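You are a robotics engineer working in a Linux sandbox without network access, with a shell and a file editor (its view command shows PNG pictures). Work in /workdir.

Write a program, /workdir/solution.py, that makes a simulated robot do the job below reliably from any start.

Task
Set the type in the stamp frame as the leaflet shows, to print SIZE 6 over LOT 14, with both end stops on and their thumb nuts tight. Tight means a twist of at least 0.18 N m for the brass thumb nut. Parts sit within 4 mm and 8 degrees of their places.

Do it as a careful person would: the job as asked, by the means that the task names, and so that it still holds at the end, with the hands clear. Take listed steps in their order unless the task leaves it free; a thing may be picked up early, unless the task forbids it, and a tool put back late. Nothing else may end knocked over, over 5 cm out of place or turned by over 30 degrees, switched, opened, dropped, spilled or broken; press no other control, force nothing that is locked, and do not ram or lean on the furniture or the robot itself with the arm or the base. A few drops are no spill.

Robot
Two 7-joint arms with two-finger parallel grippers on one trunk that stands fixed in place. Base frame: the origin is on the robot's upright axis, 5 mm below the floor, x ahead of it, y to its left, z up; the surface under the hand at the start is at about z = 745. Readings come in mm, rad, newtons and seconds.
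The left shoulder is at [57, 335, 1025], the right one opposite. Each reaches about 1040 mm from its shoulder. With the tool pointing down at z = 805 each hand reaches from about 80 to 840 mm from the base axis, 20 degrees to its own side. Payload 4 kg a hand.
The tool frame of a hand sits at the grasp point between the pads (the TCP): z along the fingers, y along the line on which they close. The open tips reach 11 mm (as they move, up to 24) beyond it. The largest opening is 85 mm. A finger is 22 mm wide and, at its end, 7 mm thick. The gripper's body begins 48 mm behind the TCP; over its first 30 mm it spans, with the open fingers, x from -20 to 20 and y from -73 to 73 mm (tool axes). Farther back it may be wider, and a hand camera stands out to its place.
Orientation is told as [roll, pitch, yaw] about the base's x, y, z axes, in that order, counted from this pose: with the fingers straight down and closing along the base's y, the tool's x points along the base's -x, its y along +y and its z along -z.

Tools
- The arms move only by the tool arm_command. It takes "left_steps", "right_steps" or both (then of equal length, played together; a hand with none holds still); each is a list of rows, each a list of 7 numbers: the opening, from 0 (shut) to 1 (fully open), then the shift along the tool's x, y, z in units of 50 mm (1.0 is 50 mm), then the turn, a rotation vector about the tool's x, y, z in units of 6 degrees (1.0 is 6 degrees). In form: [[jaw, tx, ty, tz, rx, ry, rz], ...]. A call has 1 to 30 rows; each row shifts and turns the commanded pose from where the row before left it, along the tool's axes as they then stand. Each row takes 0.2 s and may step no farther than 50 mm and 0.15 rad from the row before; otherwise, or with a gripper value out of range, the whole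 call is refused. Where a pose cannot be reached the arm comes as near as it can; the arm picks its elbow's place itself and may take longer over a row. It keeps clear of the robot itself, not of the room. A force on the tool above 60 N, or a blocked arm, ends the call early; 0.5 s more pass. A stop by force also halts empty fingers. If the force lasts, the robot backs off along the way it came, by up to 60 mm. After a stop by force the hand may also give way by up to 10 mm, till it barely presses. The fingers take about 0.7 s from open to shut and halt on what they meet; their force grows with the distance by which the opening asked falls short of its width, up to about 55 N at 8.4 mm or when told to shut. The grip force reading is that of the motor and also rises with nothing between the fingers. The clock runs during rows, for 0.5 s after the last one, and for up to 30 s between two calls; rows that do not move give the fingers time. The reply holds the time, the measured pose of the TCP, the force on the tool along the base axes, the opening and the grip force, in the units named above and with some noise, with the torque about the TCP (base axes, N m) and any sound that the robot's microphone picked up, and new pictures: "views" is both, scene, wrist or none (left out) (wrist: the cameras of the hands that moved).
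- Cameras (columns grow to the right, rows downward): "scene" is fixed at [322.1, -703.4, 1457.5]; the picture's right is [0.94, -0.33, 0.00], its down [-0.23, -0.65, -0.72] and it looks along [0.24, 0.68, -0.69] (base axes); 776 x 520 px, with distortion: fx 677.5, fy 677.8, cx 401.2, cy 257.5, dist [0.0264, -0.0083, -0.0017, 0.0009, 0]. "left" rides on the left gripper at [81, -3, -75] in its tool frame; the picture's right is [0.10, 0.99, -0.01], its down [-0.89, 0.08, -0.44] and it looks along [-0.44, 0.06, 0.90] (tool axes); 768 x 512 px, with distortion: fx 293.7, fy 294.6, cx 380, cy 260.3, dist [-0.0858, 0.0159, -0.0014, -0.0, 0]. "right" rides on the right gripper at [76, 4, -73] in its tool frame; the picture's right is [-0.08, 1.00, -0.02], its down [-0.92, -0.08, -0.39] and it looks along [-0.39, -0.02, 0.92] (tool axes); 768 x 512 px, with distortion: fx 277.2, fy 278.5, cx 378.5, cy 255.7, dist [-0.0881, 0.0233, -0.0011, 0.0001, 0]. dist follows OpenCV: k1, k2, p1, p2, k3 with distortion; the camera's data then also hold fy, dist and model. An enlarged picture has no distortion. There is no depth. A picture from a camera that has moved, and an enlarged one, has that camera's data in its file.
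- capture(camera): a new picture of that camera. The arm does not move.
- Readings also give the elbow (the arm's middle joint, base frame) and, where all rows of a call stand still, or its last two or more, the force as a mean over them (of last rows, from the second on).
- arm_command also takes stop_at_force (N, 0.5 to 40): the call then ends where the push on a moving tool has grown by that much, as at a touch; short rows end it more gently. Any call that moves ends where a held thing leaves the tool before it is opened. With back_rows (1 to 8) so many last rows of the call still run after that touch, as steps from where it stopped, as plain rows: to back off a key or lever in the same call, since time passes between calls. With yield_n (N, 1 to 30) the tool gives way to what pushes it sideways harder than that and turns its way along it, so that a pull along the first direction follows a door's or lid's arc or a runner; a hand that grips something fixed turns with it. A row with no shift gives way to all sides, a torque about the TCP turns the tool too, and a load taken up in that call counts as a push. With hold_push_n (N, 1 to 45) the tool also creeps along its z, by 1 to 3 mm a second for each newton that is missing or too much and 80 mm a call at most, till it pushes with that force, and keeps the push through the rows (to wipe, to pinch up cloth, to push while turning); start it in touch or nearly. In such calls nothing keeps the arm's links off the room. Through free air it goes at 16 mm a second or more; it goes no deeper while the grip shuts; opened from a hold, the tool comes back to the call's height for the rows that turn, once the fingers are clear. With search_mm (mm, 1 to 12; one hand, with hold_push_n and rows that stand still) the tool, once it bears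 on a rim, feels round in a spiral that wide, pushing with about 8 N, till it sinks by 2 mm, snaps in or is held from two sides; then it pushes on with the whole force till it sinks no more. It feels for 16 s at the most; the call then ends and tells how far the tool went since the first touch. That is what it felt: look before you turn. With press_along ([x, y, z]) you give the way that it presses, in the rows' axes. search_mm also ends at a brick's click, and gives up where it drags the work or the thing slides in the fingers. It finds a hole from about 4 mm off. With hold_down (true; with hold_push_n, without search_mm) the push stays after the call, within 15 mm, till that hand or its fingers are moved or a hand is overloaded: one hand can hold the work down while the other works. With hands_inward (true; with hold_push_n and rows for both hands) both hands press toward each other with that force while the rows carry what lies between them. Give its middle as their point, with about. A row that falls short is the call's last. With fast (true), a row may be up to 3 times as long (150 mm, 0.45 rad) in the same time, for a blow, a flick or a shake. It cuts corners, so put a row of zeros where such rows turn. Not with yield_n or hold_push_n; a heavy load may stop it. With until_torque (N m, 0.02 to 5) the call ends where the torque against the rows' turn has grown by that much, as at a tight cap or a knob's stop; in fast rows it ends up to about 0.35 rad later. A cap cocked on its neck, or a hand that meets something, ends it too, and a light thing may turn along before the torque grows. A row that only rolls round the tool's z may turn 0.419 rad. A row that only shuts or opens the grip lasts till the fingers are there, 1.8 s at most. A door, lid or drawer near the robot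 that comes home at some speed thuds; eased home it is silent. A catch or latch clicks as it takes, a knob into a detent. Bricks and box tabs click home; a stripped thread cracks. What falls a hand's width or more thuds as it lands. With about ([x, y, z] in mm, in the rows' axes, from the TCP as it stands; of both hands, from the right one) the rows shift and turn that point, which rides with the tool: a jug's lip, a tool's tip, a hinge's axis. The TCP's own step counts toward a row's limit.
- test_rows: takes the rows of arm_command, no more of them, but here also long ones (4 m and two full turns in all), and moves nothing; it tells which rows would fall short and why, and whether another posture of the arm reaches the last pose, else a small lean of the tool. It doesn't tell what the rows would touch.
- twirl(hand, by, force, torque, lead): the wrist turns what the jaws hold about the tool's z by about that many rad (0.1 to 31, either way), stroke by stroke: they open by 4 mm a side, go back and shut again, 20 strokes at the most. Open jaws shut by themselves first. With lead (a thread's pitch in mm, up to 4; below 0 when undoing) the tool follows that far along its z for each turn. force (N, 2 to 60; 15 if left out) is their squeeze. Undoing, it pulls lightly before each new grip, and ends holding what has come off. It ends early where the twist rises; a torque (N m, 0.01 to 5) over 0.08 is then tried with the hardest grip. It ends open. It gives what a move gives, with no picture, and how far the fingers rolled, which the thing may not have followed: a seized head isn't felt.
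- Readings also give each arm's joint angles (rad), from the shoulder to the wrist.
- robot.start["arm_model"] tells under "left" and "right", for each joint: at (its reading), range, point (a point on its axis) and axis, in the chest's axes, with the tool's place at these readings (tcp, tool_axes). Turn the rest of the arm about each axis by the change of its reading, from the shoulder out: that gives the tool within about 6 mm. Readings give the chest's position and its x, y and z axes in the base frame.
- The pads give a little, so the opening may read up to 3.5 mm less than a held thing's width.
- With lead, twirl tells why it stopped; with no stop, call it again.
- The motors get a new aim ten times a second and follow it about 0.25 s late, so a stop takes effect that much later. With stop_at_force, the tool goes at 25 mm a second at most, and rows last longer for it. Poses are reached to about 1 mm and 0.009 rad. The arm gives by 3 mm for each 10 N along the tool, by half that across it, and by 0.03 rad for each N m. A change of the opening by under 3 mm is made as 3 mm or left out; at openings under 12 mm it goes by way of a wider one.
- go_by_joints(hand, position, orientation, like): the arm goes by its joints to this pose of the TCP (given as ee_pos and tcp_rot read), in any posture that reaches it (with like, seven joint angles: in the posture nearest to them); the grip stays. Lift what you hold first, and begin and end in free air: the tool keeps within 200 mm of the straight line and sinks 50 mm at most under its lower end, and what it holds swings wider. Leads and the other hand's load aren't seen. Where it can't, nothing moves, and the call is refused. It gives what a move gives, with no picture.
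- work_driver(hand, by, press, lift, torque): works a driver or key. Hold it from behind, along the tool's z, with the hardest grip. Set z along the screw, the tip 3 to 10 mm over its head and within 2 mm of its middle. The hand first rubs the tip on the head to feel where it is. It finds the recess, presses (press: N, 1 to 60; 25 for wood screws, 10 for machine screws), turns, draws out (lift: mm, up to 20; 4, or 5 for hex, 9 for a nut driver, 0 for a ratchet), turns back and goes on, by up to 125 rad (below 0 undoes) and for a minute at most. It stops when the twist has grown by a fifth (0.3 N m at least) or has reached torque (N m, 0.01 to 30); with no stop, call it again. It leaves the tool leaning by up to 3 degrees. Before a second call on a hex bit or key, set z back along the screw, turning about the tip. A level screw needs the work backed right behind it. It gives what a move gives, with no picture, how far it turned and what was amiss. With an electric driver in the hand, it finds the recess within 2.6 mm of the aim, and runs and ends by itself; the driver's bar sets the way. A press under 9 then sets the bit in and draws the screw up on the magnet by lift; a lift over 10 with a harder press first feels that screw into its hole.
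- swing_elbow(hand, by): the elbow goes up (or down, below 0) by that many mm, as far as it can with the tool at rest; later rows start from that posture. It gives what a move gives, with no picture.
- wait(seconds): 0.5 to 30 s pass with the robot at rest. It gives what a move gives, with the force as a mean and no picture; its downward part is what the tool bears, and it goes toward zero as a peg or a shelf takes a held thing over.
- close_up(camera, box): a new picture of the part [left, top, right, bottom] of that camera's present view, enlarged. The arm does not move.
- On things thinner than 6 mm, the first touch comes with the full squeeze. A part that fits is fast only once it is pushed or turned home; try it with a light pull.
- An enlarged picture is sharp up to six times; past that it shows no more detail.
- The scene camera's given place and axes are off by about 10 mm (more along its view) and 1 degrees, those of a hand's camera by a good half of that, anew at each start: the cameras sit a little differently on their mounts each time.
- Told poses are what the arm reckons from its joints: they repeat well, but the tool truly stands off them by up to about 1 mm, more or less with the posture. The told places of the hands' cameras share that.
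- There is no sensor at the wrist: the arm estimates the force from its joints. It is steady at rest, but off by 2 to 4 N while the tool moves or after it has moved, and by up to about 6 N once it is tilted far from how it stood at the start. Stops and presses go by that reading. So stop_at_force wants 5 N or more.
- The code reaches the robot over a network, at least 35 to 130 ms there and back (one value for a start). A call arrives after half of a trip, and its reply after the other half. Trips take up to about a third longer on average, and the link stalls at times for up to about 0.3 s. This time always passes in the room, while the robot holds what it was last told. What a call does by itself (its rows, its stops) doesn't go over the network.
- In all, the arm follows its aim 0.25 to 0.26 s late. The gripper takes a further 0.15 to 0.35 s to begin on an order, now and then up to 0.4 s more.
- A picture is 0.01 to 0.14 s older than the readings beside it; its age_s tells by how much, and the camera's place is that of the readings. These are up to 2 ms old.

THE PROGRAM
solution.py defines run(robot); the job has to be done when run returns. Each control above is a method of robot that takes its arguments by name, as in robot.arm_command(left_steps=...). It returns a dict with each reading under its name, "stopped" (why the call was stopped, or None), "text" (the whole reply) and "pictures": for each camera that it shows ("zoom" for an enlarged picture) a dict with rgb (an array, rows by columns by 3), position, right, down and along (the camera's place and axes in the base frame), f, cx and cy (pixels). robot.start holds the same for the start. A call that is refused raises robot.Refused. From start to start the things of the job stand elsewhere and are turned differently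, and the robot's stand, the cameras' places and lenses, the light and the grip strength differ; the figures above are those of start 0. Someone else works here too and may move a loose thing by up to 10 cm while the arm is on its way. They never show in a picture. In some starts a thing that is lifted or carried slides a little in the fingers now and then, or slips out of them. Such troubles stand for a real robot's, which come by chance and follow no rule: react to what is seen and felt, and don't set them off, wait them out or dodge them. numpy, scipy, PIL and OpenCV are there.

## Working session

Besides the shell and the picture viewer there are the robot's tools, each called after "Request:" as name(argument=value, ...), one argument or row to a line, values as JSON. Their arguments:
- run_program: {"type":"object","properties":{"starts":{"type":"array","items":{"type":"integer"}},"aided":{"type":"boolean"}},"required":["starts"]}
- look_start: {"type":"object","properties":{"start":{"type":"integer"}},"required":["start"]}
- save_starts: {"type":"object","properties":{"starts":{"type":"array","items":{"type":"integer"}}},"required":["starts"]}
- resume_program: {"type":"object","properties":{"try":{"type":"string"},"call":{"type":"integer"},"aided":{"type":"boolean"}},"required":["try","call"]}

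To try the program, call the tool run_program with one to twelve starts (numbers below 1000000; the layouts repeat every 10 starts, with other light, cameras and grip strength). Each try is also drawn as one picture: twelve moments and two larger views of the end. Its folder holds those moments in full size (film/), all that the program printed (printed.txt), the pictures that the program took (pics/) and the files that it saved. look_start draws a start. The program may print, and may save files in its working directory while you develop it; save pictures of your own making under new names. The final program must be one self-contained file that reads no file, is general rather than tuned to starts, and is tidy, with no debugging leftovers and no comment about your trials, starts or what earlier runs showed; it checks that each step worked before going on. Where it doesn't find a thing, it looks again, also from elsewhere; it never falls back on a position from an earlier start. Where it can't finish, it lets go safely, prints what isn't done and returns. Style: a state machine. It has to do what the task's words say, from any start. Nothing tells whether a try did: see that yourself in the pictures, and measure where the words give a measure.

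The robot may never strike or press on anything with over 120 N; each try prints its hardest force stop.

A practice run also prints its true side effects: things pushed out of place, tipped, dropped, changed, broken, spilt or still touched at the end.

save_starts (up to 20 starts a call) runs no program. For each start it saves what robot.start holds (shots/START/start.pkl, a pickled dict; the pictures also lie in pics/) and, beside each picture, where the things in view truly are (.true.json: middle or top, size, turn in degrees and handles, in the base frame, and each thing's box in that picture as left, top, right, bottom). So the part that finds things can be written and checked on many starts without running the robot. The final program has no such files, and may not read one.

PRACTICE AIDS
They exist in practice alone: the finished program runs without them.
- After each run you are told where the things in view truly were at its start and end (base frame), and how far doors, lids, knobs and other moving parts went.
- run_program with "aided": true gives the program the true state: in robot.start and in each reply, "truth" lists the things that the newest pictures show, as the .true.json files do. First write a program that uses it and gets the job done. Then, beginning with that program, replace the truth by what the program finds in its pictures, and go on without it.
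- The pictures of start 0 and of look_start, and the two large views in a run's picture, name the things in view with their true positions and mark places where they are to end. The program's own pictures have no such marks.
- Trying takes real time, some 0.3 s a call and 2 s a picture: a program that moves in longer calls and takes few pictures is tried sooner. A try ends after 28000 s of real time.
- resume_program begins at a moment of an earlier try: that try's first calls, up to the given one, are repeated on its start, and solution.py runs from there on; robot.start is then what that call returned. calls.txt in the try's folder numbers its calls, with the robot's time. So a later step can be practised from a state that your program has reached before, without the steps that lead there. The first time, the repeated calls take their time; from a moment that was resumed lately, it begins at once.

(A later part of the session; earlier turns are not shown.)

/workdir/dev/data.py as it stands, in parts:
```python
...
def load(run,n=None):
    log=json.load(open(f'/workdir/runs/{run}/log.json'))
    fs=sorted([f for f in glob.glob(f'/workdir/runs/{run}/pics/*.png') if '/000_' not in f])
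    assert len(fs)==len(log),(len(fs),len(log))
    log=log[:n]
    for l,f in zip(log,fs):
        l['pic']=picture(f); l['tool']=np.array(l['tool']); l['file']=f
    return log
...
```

```bash
cd /workdir; wc -l dev/*.py; cat dev/c_arm.py
```

```text
    84 dev/a_geom.py
    94 dev/b_view.py
    29 dev/base.py
   175 dev/c_arm.py
   297 dev/d_shape.py
    12 dev/data.py
   172 dev/e_fit.py
    72 dev/env.py
    90 dev/f_cal.py
    94 dev/g_relief.py
   103 dev/h_find.py
   194 dev/i_scene.py
   204 dev/j_plan.py
   480 dev/k_job.py
     9 dev/log.py
    16 dev/mont.py
    17 dev/pics.py
     2 dev/sub.py
    60 dev/t_cal.py
    33 dev/t_cal2.py
    10 dev/t_end.py
    22 dev/t_find.py
    17 dev/t_held.py
    52 dev/t_meas.py
    24 dev/t_plan.py
    34 dev/x_collect.py
    19 dev/x_drop.py
    25 dev/x_drop2.py
    52 dev/x_geo.py
    22 dev/x_nut.py
    37 dev/x_phys.py
     6 dev/x_phys2.py
    18 dev/x_reach.py
    50 dev/z_dev.py
  2625 total
# ---------------------------------------------------------------- arms

WIDE_OPEN = 85.0
USUAL_SWIVEL = 0.4  # how far the elbow leans outward


class Arm:
    """One arm: its readings, its commanded pose and what it can reach."""

    def __init__(self, robot, name):
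        self.robot, self.name = robot, name
        self.side = 1.0 if name == "left" else -1.0
        self.mount, self.cast, self.out_of_reach = None, None, []
        self.read(robot.start)
        self.home, self.aim, self.opening = self.pose, self.pose, WIDE_OPEN
        model = robot.start["arm_model"][name]
        chest = pose(robot.start["chest position"], np.array(robot.start["chest axes"]).T)
        points, tcp = apply(chest, model["point"]), apply(chest, model["tcp"])
        self.shoulder, elbow, wrist = points[1], points[3], points[5]
        self.upper = np.linalg.norm(elbow - self.shoulder)
        self.fore = np.linalg.norm(wrist - elbow)
        self.hand = np.linalg.norm(tcp - wrist)
        self.roll_sign = np.sign(chest[:3, :3] @ model["axis"][6] @ self.pose[:3, 2])
        self.roll_zero = 0.0
        self.roll_zero = self.joints[6] - self.posture(self.pose, self.swivel())[2]

    def read(self, reply):
        rotation = Rotation.from_euler("xyz", reply[self.name + "_tcp_rot"]).as_matrix()
        self.pose = pose(reply[self.name + "_ee_pos"], rotation @ TOOL_DOWN)
        self.force = np.array(reply[self.name + "_ft_force"])
        self.width = reply[self.name + "_width"]
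        self.joints = reply[self.name + "_joint angles"]
        self.elbow = np.array(reply[self.name + "_elbow"])
        return reply

    def elbow_plane(self, T):
        wrist = T[:3, 3] - self.hand * T[:3, 2]
        along = unit(wrist - self.shoulder)
        outward = self.side * unit(np.cross(Z, along))
        return wrist, along, self.side * np.cross(along, outward), outward

    def swivel(self):
        _, _, up, outward = self.elbow_plane(self.pose)
        upper_arm = self.elbow - self.shoulder
        return np.arctan2(upper_arm @ outward, upper_arm @ up)

    def elbow_and_wrist(self, T, swivel=USUAL_SWIVEL):
        wrist, along, up, outward = self.elbow_plane(T)
        span = np.linalg.norm(wrist - self.shoulder)
        ahead = (span ** 2 + self.upper ** 2 - self.fore ** 2) / (2 * span)
        aside = np.sqrt(max(self.upper ** 2 - ahead ** 2, 0.0))
        return self.shoulder + ahead * along + aside * (np.cos(swivel) * up + np.sin(swivel) * outward), wrist

    def posture(self, T, swivel=USUAL_SWIVEL):
        """With the tool at T: spare reach, the wrist's bend and roll, and how far it bends inward."""
        elbow, wrist = self.elbow_and_wrist(T, swivel)
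        spare = self.upper + self.fore - np.linalg.norm(wrist - self.shoulder)
        forearm = unit(wrist - elbow) @ T[:3, :3]
        roll = wrap(self.roll_zero - self.roll_sign * np.arctan2(forearm[1], forearm[0]))
        inward = unit(np.cross(np.cross(wrist - elbow, self.shoulder - elbow), wrist - elbow))
        return spare, np.arccos(forearm[2]), roll, inward @ T[:3, 2]

    def body(self, T):
        """With the tool at T: the middles of balls of about 100 mm that cover arm, hand and camera."""
        bends = [self.shoulder, *self.elbow_and_wrist(T), apply(T, -50 * Z)]
        return np.r_[np.linspace(bends[:-1], bends[1:], 8).reshape(-1, 3), apply(T, [(70, 0, -96), (45, 0, -157)])]

    def between(self, A, B, step, roll):
        """Poses from A to B, turning the way round that keeps the last joint in its range."""
        lean = swing(A[:3, 2], B[:3, 2])
        twist = turn_vector((turn(lean) @ A[:3, :3]).T @ B[:3, :3])[2]
        shift = B[:3, 3] - A[:3, 3]
        options = []
        for angle in (twist, twist - np.copysign(2 * np.pi, twist)):
            count = int(max(np.linalg.norm(shift) / step, np.hypot(np.linalg.norm(lean), angle) / 0.145)) + 1
            poses = [pose(A[:3, 3] + t * shift, turn(t * lean) @ A[:3, :3] @ turn(t * angle * Z))
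                     for t in np.arange(1, count + 1) / count]
            end = np.unwrap([roll] + [self.posture(T, self.swivel())[2] for T in poses])[-1]
            options.append((abs(end) + 0.05 * abs(angle), poses, end))
            if abs(end) < 2.9:
                break
        return min(options, key=lambda option: option[0])[1:]

    def strain(self, T):
        """How awkward a tool pose is: 0 where it is easy, infinite where it is out of reach."""
        if any(np.less(gap(T, missed), (50, 0.5)).all() for missed in self.out_of_reach):
            return np.inf
        spare, bend, roll, inward = self.posture(T)
        own_side = (T[:3, 3] - self.hand * T[:3, 2]) @ (0.6, self.side, 0)
        margins = np.array([(spare - 14) / 40, (480 - spare) / 60, min(bend - 0.35, inward - 0.15) / 0.3,
                            (2.0 - bend) / 0.2, (2.8 - abs(roll)) / 0.4, (own_side + 50) / 100])
        return np.sum(np.maximum(1 - margins, 0) ** 2) if margins.min() > 0 else np.inf

    def path(self, targets, step=45.0):
        poses, roll = [self.aim], self.joints[6]
        for target in targets:
            more, roll = self.between(poses[-1], target, step, roll)
            poses += more
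        return poses

    def rows(self, poses):
        steps = [inverse(A) @ B for A, B in zip(poses, poses[1:])]
        return [[float(v) for v in (self.opening / WIDE_OPEN, *S[:3, 3] / 50, *np.degrees(turn_vector(S[:3, :3])) / 6)]
                for S in steps]

    def move(self, *targets, opening=None, step=45.0, rest=0, **options):
        """Go through the targets; tells whether the tool got to the last of them."""
        if opening is not None:
            self.opening = opening
        poses = self.path(targets, step)
        rows = self.rows(poses + poses[-1:] * rest)
        for first in range(0, len(rows), 30):
            reply = self.read(self.robot.arm_command(**{self.name + "_steps": rows[first:first + 30]}, **options))
            if reply["stopped"]:
                break
        distance, angle = gap(self.pose, poses[-1])
        LOG('  mv',self.name[0],len(rows),poses[-1][:3,3].round(1),'err',(self.pose[:3,3]-poses[-1][:3,3]).round(1),round(angle,3),'F',self.force,'w',self.width,'q',self.joints[4:],options or '',reply=reply)
        arrived = not reply["stopped"] and distance < 7 and angle < 0.05
        self.aim = poses[-1] if arrived and distance < 2.5 and angle < 0.025 else self.pose
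        return arrived

    def shift(self, way, **options):
        return self.move(shifted(self.aim, way), **options)

    def steer(self, target, **options):
        """Go to a pose nearby, making up for what the tool lags behind its aim."""
        return self.move(self.aim @ inverse(self.pose) @ target, **options)

    def settle(self, target):
        """Bring the tool onto a pose nearby as exactly as the arm allows."""
        for _ in range(3):
            distance, angle = gap(self.pose, target)
            if distance < 0.4 and angle < 0.008:
                break
            self.steer(target)

    def unwind(self):
        """If the wrist has flipped over, go back to the posture of the start."""
        if self.joints[5] < 0.1 or abs(self.joints[4]) > 2.2:
            self.move(pose(self.home[:3, 3], self.aim[:3, :3]))
            position, orientation, joints = (self.robot.start[self.name + key]
                                             for key in ("_ee_pos", "_tcp_rot", "_joint angles"))
            self.read(self.robot.go_by_joints(hand=self.name, position=position, orientation=orientation, like=joints))
            LOG('UNWOUND',self.joints)
            self.aim = self.pose

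    def set_opening(self, opening):
        self.move(self.aim, opening=opening, rest=1)

    def twirl(self, angle, pitch, torque):
        """Screw on what is between the fingers; tells whether the torque was reached."""
        reply = self.read(self.robot.twirl(hand=self.name, by=float(angle), lead=pitch, torque=torque))
        LOG('  twirl',(self.pose[:3,3]-self.aim[:3,3]).round(1),reply['left_ft_force'],reply['right_ft_force'],reply=reply)
        self.aim, self.opening = self.pose, self.width
        return "torque" in (reply["stopped"] or "")

    def picture(self):
        return self.robot.capture(camera=self.name)["pictures"][self.name]

    def view_of(self, picture, tool):
        view = View(picture, self.mount, self.cast)
        view.mask_fingers(tool, self.width)
        return view

    def look(self):
        return self.view_of(self.picture(), self.pose)

    def look_closely(self, view, points):
        """An enlarged picture of the points, which the present view shows."""
        pixels = view.project(points)
        box = np.clip([pixels.min(0) - 15, pixels.max(0) + 15], 0, view.size).ravel()
        reply = self.robot.close_up(camera=self.name, box=[int(v) for v in box])
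        return self.view_of(reply["pictures"]["zoom"], self.pose)
```

```bash
cd /workdir; cat dev/k_job.py
```

```text
# ---------------------------------------------------------------- the job

# Tool poses for the left hand (x, y, z, yaw, lean), mirrored for the right one.
SURVEY = [(500, 300, 970, 0.15, 0.15), (690, 330, 970, 0.2, -0.1), (690, 90, 970, -0.15, -0.1),
          (430, 70, 950, -0.3, -0.25), (560, 40, 990, 1.5, 0), (660, 220, 990, 3.0, 0), (560, 380, 990, 4.4, 0)]
PARKED = (390, 450, 1010, 0.8, 0)
TOUCH = 8.0            # N
HOLD_DOWN = 18.0       # N
BOARD = 9.0            # how thick the boards on the table may be
THREAD_PITCH = 1.0
NUT_TORQUE = 0.4       # N m; the wrist's estimate is rough, so well over the 0.18 asked for
TRIES_PER_PART = 14
TWIRLS_PER_NUT = 12
SURVEYS = 4
MOST_STEPS = 700


class State(enum.Enum):
    SURVEY = enum.auto()
    SEARCH = enum.auto()
    CHOOSE = enum.auto()
    MAKE_ROOM = enum.auto()
    APPROACH = enum.auto()
    GRASP = enum.auto()
    CARRY = enum.auto()
    PUT_ASIDE = enum.auto()
    SET = enum.auto()
    CHECK = enum.auto()
    STEADY = enum.auto()
    TIGHTEN = enum.auto()
    LET_GO = enum.auto()
    INSPECT = enum.auto()
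    RETIRE = enum.auto()
    END = enum.auto()


def mirrored(arm, x, y, z, yaw, lean):
    return pose((x, y * arm.side, z), turn(yaw * arm.side * Z) @ turn(lean * Y) @ TOOL_DOWN)


class Job:
    """The state machine: each state is a method of the same name that returns the next state."""

    def __init__(self, robot):
        self.robot = robot
        self.arms = [Arm(robot, "left"), Arm(robot, "right")]
        self.arm = self.arms[1]
        self.scene = self.part = self.plan = self.helper = None
        self.holding = False
        self.frame_in_doubt = False
        self.features = np.zeros((0, 3))
        self.surveys = 0

    def run(self):
        state, steps = State.SURVEY, itertools.count()
        while state is not State.END:
            if next(steps) == MOST_STEPS:
                state = State.RETIRE
            LOG(state.name, self.part and self.part.shape.name)
            try:
                state = getattr(self, state.name.lower())()
            except self.robot.Refused as refusal:
                print("A call was refused:", refusal)
                state = State.END if state is State.RETIRE else State.RETIRE
        undone = [part.shape.name for part in self.scene.parts if not part.done] if self.scene else ["everything"]
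        print("Not done: " + ", ".join(undone) if undone else "SIZE 6 over LOT 14 is set and both nuts are tight.")

    # ---- moving about

    def use(self, arm):
        if arm is not self.arm:
            self.park(self.arm)
            self.arm = arm

    def park(self, arm):
        self.travel(mirrored(arm, *PARKED), arm)

    def withdraw_helper(self):
        if self.helper:
            self.helper.shift(15 * Z, step=8)
            self.helper.shift(35 * Z - 60 * self.helper.pose[:3, 2], step=25)
            self.park(self.helper)
            self.helper = None

    def raised(self, T):
        return shifted(T, max(self.scene.table + HOVER - T[2, 3], 0) * Z)

    def travel(self, target, arm=None, **options):
        """Go up, then over to the target, keeping clear of the leaflet."""
        arm = arm or self.arm
        if self.scene is None:
            return arm.move(target, rest=1, **options)
        start = self.raised(arm.aim)
        if gap(start, arm.aim)[0] > 15 and not arm.move(start, step=25) and self.holding:
            return False
        ways = [[target]] + [[shifted(start, back), shifted(target, back), target]
                             for back in ((-70, 0, 0), (-150, 0, 0), (-60, 70 * arm.side, 0), (-230, 0, 0))]

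        def room(way):
            return min(clearances(self.scene.leaflet, T, 30, WIDE_OPEN).min(initial=25) for T in arm.path(way))

        width = arm.width
        arrived = arm.move(*max(ways, key=lambda way: room(way) + 4 * (len(way) == 1)), rest=1, **options)
        if not arrived and (arm.width > 0.6 * width or not self.holding):
            arm.out_of_reach.append(target)
            arm.unwind()
        return arrived

    def lower(self, target):
        """Go gently down to the target; gives by how much the tool stays above it."""
        self.arm.steer(target, step=4, stop_at_force=TOUCH)
        return self.arm.pose[2, 3] - target[2, 3]

    def release(self):
        self.arm.set_opening(min(max(self.plan.width, self.arm.width) + JAW_ROOM, WIDE_OPEN))
        self.holding = False
        self.arm.move(self.raised(self.arm.aim), step=25, rest=1)

    def look_around(self, point, count):
        """Views of a point from well-spread sides, by the arm that is nearer to it."""
        self.use(min(self.arms, key=lambda arm: np.linalg.norm(arm.shoulder - point) - 90 * (arm is self.arm)))
        options = []
        for lean, yaw in itertools.product([0 * Z, *0.3 * ring(8), *0.55 * ring(8)], np.radians(range(0, 360, 45))):
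            rotation = turn(lean) @ turn(yaw * Z) @ TOOL_DOWN
            T = pose((*point[:2], self.scene.table) - 165 * rotation[:, 2], rotation)
            if self.arm.strain(T) < 0.3 and clearances(self.scene.leaflet, T, 30, WIDE_OPEN).min(initial=25) > 15:
                options.append(T)
        if not options:
            return []
        eyes = np.array([apply(T, (80, 0, -75)) for T in options])
        chosen = [np.argmin([gap(T, self.arm.pose)[1] for T in options])]
        while len(chosen) < min(count, len(options)):
            chosen.append(KDTree(eyes[chosen]).query(eyes)[0].argmax())
        views = []
        for T in sorted((options[i] for i in chosen), key=lambda T: -self.arm.posture(T)[2] * self.arm.joints[6]):
            self.travel(T, opening=WIDE_OPEN)
            views.append(self.arm.look())
        return views

    # ---- the held part

    def still_held(self):
        self.holding = self.arm.width > 0.6 * self.plan.width
        self.part.pose = self.arm.pose @ inverse(self.plan.grasp)
        return self.holding

    def see_held(self, view):
        """Measure how the part sits in the fingers; tells whether it could be seen there."""
        shape, tool = self.part.shape, self.arm.pose
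        expected = tool @ inverse(self.plan.grasp)
        zoom = self.arm.look_closely(view, apply(expected, 1.3 * shape.surface))
        zoom.clear[4:-4, 4:-4] = 1  # the pads hide nothing that lies between them
        LOG('  zoom',_rec_zoom(self,zoom))
        T, score = fit_held(shape, expected, tool[:3, 1], zoom)
        LOG('  held',round(score,2),round(score,2),((T[:3,3]-expected[:3,3])@tool[:3,:3]).round(1),(turn_vector(T[:3,:3]@expected[:3,:3].T)@tool[:3,:3]).round(3))
        if score < 0.5:
            return False
        held = inverse(tool) @ T
        squaring = swing(held[:3, :3] @ shape.face(held[1, :3]), Y)
        if np.linalg.norm(squaring) < (0.2 if abs(self.arm.width - self.plan.width) < 0.6 else 0.06):
            held = pose(held[:3, 3], turn(squaring) @ held[:3, :3])
        self.plan.grasp, self.part.pose = inverse(held), tool @ held
        return True

    def seat_error(self, part):
        """How far a part is from its seat, in the frame's axes, and by what angle it is turned."""
        T = inverse(self.scene.frame_pose) @ part.pose
        return T[:3, 3] - part.seat[:3, 3], part.shape.angle_between(T[:3, :3], part.seat[:3, :3])

    def in_seat(self, part, tolerance):
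        if part.lost:
            return False
        error, angle = self.seat_error(part)
        return (np.hypot(*error[:2]) < tolerance and angle < 0.06 + tolerance / 45
                and error[2] < (11 if part.shape.name == NUT else 3))

    def confirm(self, part, views, tolerance):
        """See whether a part is in its seat, and note it."""
        scene, shape = self.scene, part.shape
        solids = scene.solids(part.pose[:3, 3], part)
        if shape.name == NUT:
            fits = [fit(shape, shifted(scene.frame_pose @ part.seat, rise * Z), views, (2, 1.5, 1), FREE[[2]], solids)
                    for rise in (0, 3, 6, 9, 12)]
            T, share = max(fits, key=lambda option: option[1])
        else:
            T, share = fit(shape, scene.frame_pose @ part.seat, views, (4, 2.5, 1.5, 1), ON_TABLE, solids)
        score = merit(shape, T, share, views, solids)
        part.lost = share < 0.45 or score < (0.3 if part.seated else 0.5)
        if not part.lost:
            part.pose = T
        LOG('  confirm',shape.name,round(share,2),round(score,2),self.seat_error(part)[0].round(1),round(self.seat_error(part)[1],3))
        part.seated = self.in_seat(part, tolerance)
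        return part.seated

    def see_nut(self):
        """See where the frame is and how high the nut sits on its stud; tells whether both are there."""
        view = self.arm.look()
        return self.scene.refit_frame([view]) and self.confirm(self.part, [view], 3.0)

    def find_lost(self, views, low, high):
        """Look for the parts in an area, first in their seats if that is where they last were."""
        for part in self.scene.parts:
            if part.lost and part.pose is not None and np.linalg.norm(self.seat_error(part)[0]) < 12:
                self.confirm(part, nearest_views(views, part.pose[:3, 3], 3), 3.0)
        relief = self.scene.find_parts(views, low, high)
        for part in self.scene.parts:
            part.seated = part.seated or self.in_seat(part, 3.0)
        return relief

    # ---- the states

    def survey(self):
        """Look over the whole table with both hands; find the frame, the parts and the obstacles."""
        if self.surveys == SURVEYS:
            return State.RETIRE
        aside = self.surveys * np.array((-15, 25 * (-1) ** self.surveys, 0))
        self.surveys += 1
        views = []
        for arm in self.arms:
            self.use(arm)
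            pictures, tools = [], []
            for place in SURVEY:
                self.travel(shifted(mirrored(arm, *place), aside), opening=WIDE_OPEN)
                pictures.append(arm.picture())
                tools.append(arm.pose)
            if self.scene is None:
                arm.mount, arm.cast, features = calibrate(pictures, tools, arm.width)
                self.features = np.r_[self.features, features]
            views += map(arm.view_of, pictures, tools)
        if self.scene is None:
            T, share, scale = find_frame(views)
            LOG('frame',T[:3,3],share,scale)
            if share < 0.45:
                return State.SURVEY
            self.scene = Scene(T, scale)
            self.scene.leaflet = leaflet_points(self.features, views, self.scene.table)
        elif not self.scene.find_frame_again(views):
            return State.SURVEY
        self.scene.map_clutter(self.find_lost(views, ROOM_LOW, ROOM_HIGH))
        return State.CHOOSE

    def search(self):
        """Look again, from several sides, where the part was last known to be."""
        self.part.lost, point = True, self.part.pose[:3, 3]
        views = self.look_around(point, 5)
        at_frame = self.scene.over_frame(point, 40)
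        if at_frame and not self.scene.find_frame_again(views):
            return State.SURVEY
        self.find_lost(views, point[:2] - 220, point[:2] + 220)
        self.frame_in_doubt |= at_frame and not self.part.seated
        return State.CHOOSE

    def choose(self):
        """Take the next part in the leaflet's order, or what lies in its way, and plan its next move."""
        scene = self.scene
        part = next((part for part in scene.parts if not part.done), None)
        if part is None:
            return State.INSPECT
        if part.lost or scene.frame_lost:
            return State.SURVEY
        self.surveys = 0
        littered = any(scene.over_frame(other.pose[:3, 3], 0) for other in scene.loose_parts())
        if self.frame_in_doubt and part.shape.name != NUT and not littered:
            return State.INSPECT
        blocker = None if part.seated else scene.in_the_way(part)
        self.part = blocker or part
        self.part.tries += 1
        if self.part.tries > TRIES_PER_PART or self.part.twirls >= TWIRLS_PER_NUT:
            return State.RETIRE
        if part.seated:
            return State.STEADY
        self.part.seated = False
        self.plan = Planner(scene, self.arms, self.part).plan(aside=blocker is not None)
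        if self.plan: LOG(' plan',self.part.shape.name,self.plan.arm.name,self.plan.final,round(self.plan.cost,1),round(self.plan.width,2),self.plan.grasp[:3,2:].T.round(2).tolist())
        return State.APPROACH if self.plan else State.MAKE_ROOM

    def make_room(self):
        """Where the fingers have no room, put a loose neighbour aside or draw the part out into the open."""
        part = self.part
        for neighbour in self.scene.neighbours(part):
            self.plan = Planner(self.scene, self.arms, neighbour).plan(aside=True)
            if self.plan:
                self.part = neighbour
                return State.APPROACH
        plan = Planner(self.scene, self.arms, part).drag()
        if plan:
            self.use(plan.arm)
            tool = part.pose @ plan.grasp
            if self.travel(self.raised(tool), opening=0.0) and 0.5 < self.lower(shifted(tool, -5 * Z)) < 9:
                self.arm.shift(plan.goal[:3, 3] - part.pose[:3, 3], step=2, hold_push_n=TOUCH)
                part.pose = plan.goal
        return State.SEARCH

    def approach(self):
        """Come over the part and see, twice on the way down, that it still lies there."""
        part, plan = self.part, self.plan
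        self.use(plan.arm)
        planned = part.pose
        if not self.travel(self.raised(planned @ plan.grasp), opening=plan.width + JAW_ROOM):
            return State.CHOOSE
        view = self.arm.look()
        if not self.scene.refit(part, [view]):
            return State.SEARCH
        if part.shape.name in (STOP, NUT) and not part.way_known:
            zoom = self.arm.look_closely(view, apply(part.pose, part.shape.surface))
            LOG('  zoom',_rec_zoom(self,zoom,'way'))
            part.pose, part.way_known = true_way_round(part.shape, part.pose, zoom), True
        if gap(part.pose, planned)[0] > 3 or part.shape.angle_between(part.pose[:3, :3], planned[:3, :3]) > 0.1:
            return State.CHOOSE
        self.arm.move(shifted(part.pose @ plan.grasp, 24 * Z), step=20, rest=1)
        return State.GRASP if self.scene.refit(part, [self.arm.look()]) else State.SEARCH

    def grasp(self):
        part, plan, arm = self.part, self.plan, self.arm
        if self.lower(part.pose @ plan.grasp) > 3.5:
            arm.move(self.raised(arm.aim), step=25)
            return State.SEARCH
        arm.set_opening(0.0)
        LOG('  width',arm.width,round(arm.width-plan.width,2))
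        if not -7 < arm.width - plan.width < 3:
            self.scene.empty_places += [part.pose[:3, 3]] * (arm.width < 3 and part.tries > 1)
            self.release()
            return State.SEARCH
        plan.grasp, self.holding = inverse(part.pose) @ arm.pose, True
        return State.CARRY

    def carry(self):
        plan = self.plan
        goal = self.scene.frame_pose @ plan.goal if plan.final else plan.goal
        arrived = self.travel(self.raised(goal @ plan.grasp))
        if not self.still_held():
            return State.SEARCH
        if not arrived:
            self.part.pose = goal
            return self.replan(aside=True)
        return State.SET if plan.final else State.PUT_ASIDE

    def replan(self, aside):
        """Find a place for the part as it now sits in the fingers."""
        self.part.tries += 1
        held = Plan(self.arm, self.plan.grasp, self.plan.width)
        plan = Planner(self.scene, [self.arm] if not aside else self.arms, self.part).plan(held, aside)
        if plan is None or self.part.tries > TRIES_PER_PART:
            return State.RETIRE
        self.plan = plan
        return State.CARRY

    def put_aside(self):
        """Put the part on a bare place, from where it can be taken better."""
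        part, plan, arm = self.part, self.plan, self.arm
        self.see_held(arm.look())
        arm.move(shifted(plan.goal @ plan.grasp, 25 * Z), step=20)
        if self.lower(plan.goal @ plan.grasp) > BOARD + 5 and self.still_held():
            self.scene.clutter = np.r_[self.scene.clutter, plan.goal[None, :3, 3]]
            return self.replan(aside=True)
        if self.still_held():
            self.release()
            part.pose = levelled(part.pose)
            if not quarter_turns(part.shape, part.pose[:3, :3]) and self.scene.refit(part, [arm.look()]):
                return State.CHOOSE
        return State.SEARCH

    def set(self):
        """Lower the part into its channel or onto its stud; type is then slid up to its neighbour."""
        part, plan, arm, scene = self.part, self.plan, self.arm, self.scene
        on_stud = part.shape.name in (STOP, NUT)
        back = 0.0 if on_stud else 3.5
        entry = (STUD_TOP if on_stud else RAIL_TOP) * scene.scale - part.shape.bottom(part.seat)

        def tool(along, up):
            return scene.frame_pose @ shifted(plan.goal, (along, 0, up)) @ plan.grasp

        for height in (entry + (8 if on_stud else 19), entry + 3):
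            view = arm.look()
            if not self.still_held():
                return State.SEARCH
            if not self.see_held(view) or not scene.refit_frame([view], part.shape.solids(part.pose)):
                return self.replan(aside=True)
            if Planner(scene, [arm], part).cost(arm, tool(-1, 1), plan.width, 1) == np.inf:
                return self.replan(aside=True)
            arm.steer(tool(-back, height), step=10)
        arm.settle(tool(-back, entry + 3))
        short = self.lower(tool(-back, entry - 8 if part.shape.name == NUT else -0.5))
        LOG('  short',round(short,1))
        if not self.still_held():
            self.release()
            return State.CHECK
        if short > 4:
            arm.move(self.raised(arm.aim), step=20)
            self.frame_in_doubt = True
            return self.replan(aside=part.tries % 3 == 0)
        if not on_stud:
            miss = (tool(1.0, 0)[:3, 3] - arm.pose[:3, 3]) @ scene.frame_pose[:3, 0]
            arm.shift(miss * scene.frame_pose[:3, 0], step=1.5)
            LOG('  slid',((arm.pose[:3,3]-tool(0,0)[:3,3])@scene.frame_pose[:3,:3]).round(1))
        self.still_held()
        self.release()
        return State.CHECK

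    def check(self):
        view = self.arm.look()
        self.scene.refit_frame([view], self.part.shape.solids(self.part.pose))
        self.confirm(self.part, [view], 1.8 if self.part.tries < 5 else 3.0)
        self.frame_in_doubt |= self.part.shape.name == LINES[-1][1][-1]
        return State.SEARCH if self.part.lost else State.CHOOSE

    def steady(self):
        """Come over the nut, and hold the frame down with the other hand so that it can't turn along."""
        self.plan, press = Planner(self.scene, self.arms, self.part).two_handed()
        self.use(self.plan.arm)
        nut, frame = self.part.pose, self.scene.frame_pose
        if not self.travel(self.raised(nut @ self.plan.grasp), opening=self.plan.width + JAW_ROOM + 3):
            return State.CHOOSE
        if not self.see_nut():
            return State.LET_GO
        if press is None:
            return State.TIGHTEN
        self.helper = helper = press.arm
        tool = self.scene.frame_pose @ inverse(frame) @ nut @ press.grasp
        if not self.travel(shifted(tool, 50 * Z - 60 * tool[:3, 2]), helper, opening=0.0):
            return State.LET_GO
        helper.move(shifted(tool, 12 * Z), step=15, rest=1)
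        helper.settle(shifted(tool, 12 * Z))
        helper.shift(-18 * Z, step=3, stop_at_force=TOUCH)
        if gap(helper.pose, tool)[0] < 5:
            helper.move(helper.aim, rest=7, hold_push_n=HOLD_DOWN, hold_down=True, press_along=(-tool[2, :3]).tolist())
        LOG('  press',((helper.pose-tool)[:3,3]@self.scene.frame_pose[:3,:3]).round(1))
        return State.TIGHTEN if gap(helper.pose, tool)[0] < 5 and self.see_nut() else State.LET_GO

    def tighten(self):
        """Run the nut down its stud by a few turns, or, once it is down, twist it tight."""
        part, arm = self.part, self.arm
        tool = pose(part.pose[:3, 3] + (tip_depth(self.plan.width) + 0.3) * Z, levelled(arm.pose)[:3, :3])
        part.twirls += 1
        arm.move(shifted(tool, 14 * Z), step=20)
        if self.lower(tool) > 2.5:
            arm.move(self.raised(arm.aim), step=25)
            return State.LET_GO
        arm.settle(tool)
        turns_left = self.seat_error(part)[0][2] / THREAD_PITCH + 1.5
        firm = all(arm.twirl(angle, THREAD_PITCH, NUT_TORQUE) for angle in (np.clip(2 * np.pi * turns_left, 1, 31), 1))
        arm.move(self.raised(arm.aim), self.raised(tool), step=25, rest=1)
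        seen = self.see_nut()
        part.tight = seen and firm and self.seat_error(part)[0][2] < 2.0
        return State.TIGHTEN if seen and not part.tight and part.twirls < TWIRLS_PER_NUT else State.LET_GO

    def let_go(self):
        """Take the other hand off the frame."""
        self.withdraw_helper()
        return State.SEARCH if self.part.lost else State.CHOOSE

    def inspect(self):
        """Look the frame over: before the stops go on, after a mishap and at the end."""
        scene, self.frame_in_doubt = self.scene, False
        finished = all(part.done for part in scene.parts)
        views = self.look_around(scene.frame_pose[:3, 3], 4)
        if not scene.find_frame_again(views):
            return State.SURVEY
        for part in scene.parts:
            if part.seated and not self.confirm(part, nearest_views(views, part.pose[:3, 3], 4), 3.5):
                part.lost = True
                if not finished:
                    self.part = part
                    return State.SEARCH
        return State.RETIRE if finished else State.CHOOSE

    def retire(self):
        """Put down whatever is held and take the hands clear."""
        if self.holding and self.still_held():
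            self.lower(shifted(self.arm.pose, (self.scene.table - self.part.shape.bottom(self.part.pose)) * Z))
            self.release()
        self.withdraw_helper()
        self.park(self.arm)
        for arm in self.arms:
            arm.move(arm.home)
        return State.END


def run(robot):
    Job(robot).run()
```

```bash
cd /workdir; ls runs | tail -30; ls shots; python3 -c "
import pickle,glob
for f in sorted(glob.glob('shots/*/start.pkl'), key=lambda s:int(s.split('/')[1])):
    s=pickle.load(open(f,'rb'))
    print(f.split('/')[1], s['left_ee_pos'], s['left_joint angles'], s['right_ee_pos'], s['right_joint angles'])
"; cat dev/log.py dev/z_dev.py
```

```text
015_start9
016_start9
017_start9
018_start20
018_start21
018_start22
018_start23
018_start25
018_start29
019_start21
019_start22
019_start23
019_start25
019_start29
020_start30
020_start31
020_start32
020_start33
020_start34
020_start35
020_start36
020_start37
020_start38
020_start39
021_start36
021_start37
021_start38
021_start42
021_start45
021_start49
0
1
10
11
12
13
14
15
16
17
18
19
2
3
4
5
6
7
8
9
0 [479.1, 256.5, 999.3] [-0.536, 0.559, -1.127, 1.6, 0.518, 1.318, 2.477] [519.5, -160.3, 1033.8] [-0.042, 0.532, -0.679, 1.304, 0.328, 1.417, 2.524]
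1 [508.1, 192.7, 1046.3] [-0.173, 0.496, -0.773, 1.349, 0.342, 1.431, 2.553] [493.0, -228.7, 1033.4] [-0.426, 0.55, -1.087, 1.461, 0.487, 1.421, 2.473]
2 [494.7, 224.5, 1028.9] [-0.428, 0.579, -1.127, 1.461, 0.522, 1.426, 2.435] [509.8, -188.1, 1048.7] [-0.206, 0.529, -0.871, 1.33, 0.4, 1.461, 2.503]
3 [471.9, 269.5, 1047.8] [-0.518, 0.419, -0.979, 1.518, 0.351, 1.389, 2.658] [451.8, -88.4, 1058.4] [0.3, 0.393, -0.38, 1.356, 0.141, 1.419, 2.459]
4 [471.1, 270.7, 1064.8] [-0.225, 0.295, -0.497, 1.487, 0.141, 1.396, 2.864] [497.7, -217.9, 1005.8] [-0.311, 0.524, -0.895, 1.501, 0.415, 1.318, 2.519]
5 [475.2, 263.3, 1037.0] [-0.454, 0.412, -0.894, 1.532, 0.325, 1.353, 2.672] [453.7, -70.7, 1073.5] [0.387, 0.407, -0.305, 1.276, 0.119, 1.477, 2.461]
6 [504.6, 201.7, 997.9] [-0.236, 0.538, -0.834, 1.482, 0.405, 1.302, 2.506] [433.3, -154.6, 1058.2] [-0.061, 0.321, -0.686, 1.511, 0.204, 1.381, 2.503]
7 [515.1, 357.6, 1009.5] [0.543, 0.487, 0.944, 1.524, -0.398, 1.335, -2.702] [443.7, -121.4, 1062.0] [0.058, 0.375, -0.646, 1.422, 0.225, 1.419, 2.436]
8 [468.1, 276.2, 1045.8] [-0.255, 0.3, -0.518, 1.546, 0.152, 1.335, 2.862] [525.8, -135.0, 984.2] [0.052, 0.586, -0.592, 1.358, 0.325, 1.295, 2.489]
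9 [498.5, 218.4, 1049.3] [-0.255, 0.456, -0.792, 1.401, 0.323, 1.414, 2.604] [487.6, -240.0, 1031.8] [-0.482, 0.552, -1.133, 1.489, 0.501, 1.419, 2.471]
10 [482.9, 250.6, 1004.5] [-0.548, 0.611, -1.222, 1.574, 0.583, 1.37, 2.405] [489.5, -235.7, 1021.0] [-0.337, 0.461, -0.843, 1.51, 0.349, 1.328, 2.604]
11 [490.6, 234.4, 1005.7] [-0.469, 0.599, -1.147, 1.536, 0.553, 1.367, 2.414] [489.7, -235.9, 1007.3] [-0.353, 0.482, -0.867, 1.539, 0.375, 1.295, 2.581]
12 [418.7, 190.2, 1070.5] [-0.126, 0.236, -0.63, 1.56, 0.14, 1.393, 2.625] [523.5, -145.4, 1022.3] [-0.002, 0.559, -0.663, 1.297, 0.337, 1.398, 2.498]
13 [489.5, 237.4, 1050.1] [-0.524, 0.649, -1.347, 1.433, 0.634, 1.546, 2.354] [448.9, -100.1, 1073.8] [0.257, 0.372, -0.417, 1.342, 0.148, 1.457, 2.477]
14 [475.1, 262.4, 1059.7] [-0.227, 0.318, -0.532, 1.482, 0.159, 1.388, 2.829] [560.6, -280.1, 981.0] [-0.442, 0.728, -1.037, 1.363, 0.62, 1.393, 2.557]
15 [461.5, 286.9, 1036.9] [-0.738, 0.637, -1.452, 1.58, 0.634, 1.492, 2.398] [454.7, -68.5, 1026.7] [0.394, 0.431, -0.291, 1.391, 0.124, 1.339, 2.452]
16 [482.1, 249.9, 1002.9] [-0.414, 0.471, -0.899, 1.583, 0.379, 1.272, 2.595] [498.7, -216.1, 1013.7] [-0.396, 0.602, -1.11, 1.477, 0.543, 1.395, 2.405]
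17 [456.8, 294.6, 1036.5] [-0.297, 0.271, -0.499, 1.611, 0.133, 1.295, 2.918] [516.4, -168.2, 1025.4] [-0.117, 0.548, -0.782, 1.346, 0.382, 1.398, 2.491]
18 [455.4, 296.0, 1034.1] [-0.209, 0.255, -0.375, 1.623, 0.096, 1.281, 2.96] [449.3, -100.8, 1066.6] [0.264, 0.37, -0.398, 1.365, 0.141, 1.433, 2.484]
19 [495.4, 221.8, 1023.2] [-0.265, 0.466, -0.787, 1.473, 0.333, 1.34, 2.597] [506.4, -198.3, 1052.1] [-0.29, 0.553, -1.002, 1.344, 0.461, 1.485, 2.464]
import time as _time
np.set_printoptions(suppress=True, linewidth=250, legacy='1.25')
_LOGF=None; _T0=_time.time()
def LOG(*a,reply=None):
    global _LOGF
    if _LOGF is None: _LOGF=open('log.txt','w',buffering=1)
    if reply is not None:
        a=(*a,{k:v for k,v in reply.items() if v is not None and not k.startswith(('left','right','chest','truth','text','pictures'))})
    print('%4d #%d'%(_time.time()-_T0,_N[0]),*a,file=_LOGF)

# dev recorder
import pickle as _pk, io as _io, os as _os
_N=[0]; _JOB=[None]; _BIG={}
_view_of=Arm.view_of
def _vo(self,picture,tool):
    v=_view_of(self,picture,tool); v.meta=(picture['_id'],self.mount,self.cast,tool,self.width,self.name); return v
Arm.view_of=_vo
_lc=Arm.look_closely
def _lcl(self,*a):
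    v=_lc(self,*a); v.meta=(_N[0]-1,self.mount,self.cast,self.pose,self.width,self.name); return v
Arm.look_closely=_lcl
def _plain(o,seen):
    if isinstance(o,View): return ('@view',o.meta)
    if isinstance(o,Shape): return ('@shape',o.name,o.scale)
    if isinstance(o,np.ndarray) and o.size>200:
        if id(o) not in _BIG: _BIG[id(o)]=o; _pk.dump(('big',id(o),o),open('rec.pkl','ab'))
        return ('@big',id(o))
    if type(o) in (Job,Scene,Part,Plan,Arm):
        if id(o) in seen: return ('@ref',id(o))
        seen.add(id(o))
        return ('@obj',type(o).__name__,id(o),{k:_plain(v,seen) for k,v in vars(o).items() if k!='robot'})
    if isinstance(o,(list,tuple)): return [_plain(v,seen) for v in o]
    return o
def _rec(cls,name):
    f=getattr(cls,name)
    def g(self,*a,**k):
        seen=set(); _pk.dump((name,_N[0],_plain([_JOB[0],self if cls is not Planner else None,a],seen),k),open('rec.pkl','ab'))
        return f(self,*a,**k)
    setattr(cls,name,g)
for _c,_ns in ((Job,'see_held confirm'),(Scene,'refit refit_frame find_parts'),(Planner,'plan')):
    for _n in _ns.split(): _rec(_c,_n)
def _rec_zoom(job,zoom,k='zoom'): _pk.dump((k,_N[0],_plain([job,None,[zoom]],set()),{}),open('rec.pkl','ab'))
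class _Rob:
    def __init__(s,r): s._r=r
    def __getattr__(s,n):
        f=getattr(s._r,n)
        if n not in ('capture','close_up'): return f
        def g(**k):
            r=f(**k)
            for p in r['pictures'].values(): p['_id']=_N[0]
            if 'truth' in r: _pk.dump(('truth',_N[0],r['truth']),open('rec.pkl','ab'))
            _N[0]+=1
            return r
        return g
def run(robot):
    _JOB[0]=Job(_Rob(robot))
    try: (globals().get('experiment') or Job.run)(_JOB[0])
    except Exception:
        import traceback; LOG(traceback.format_exc()); raise
```

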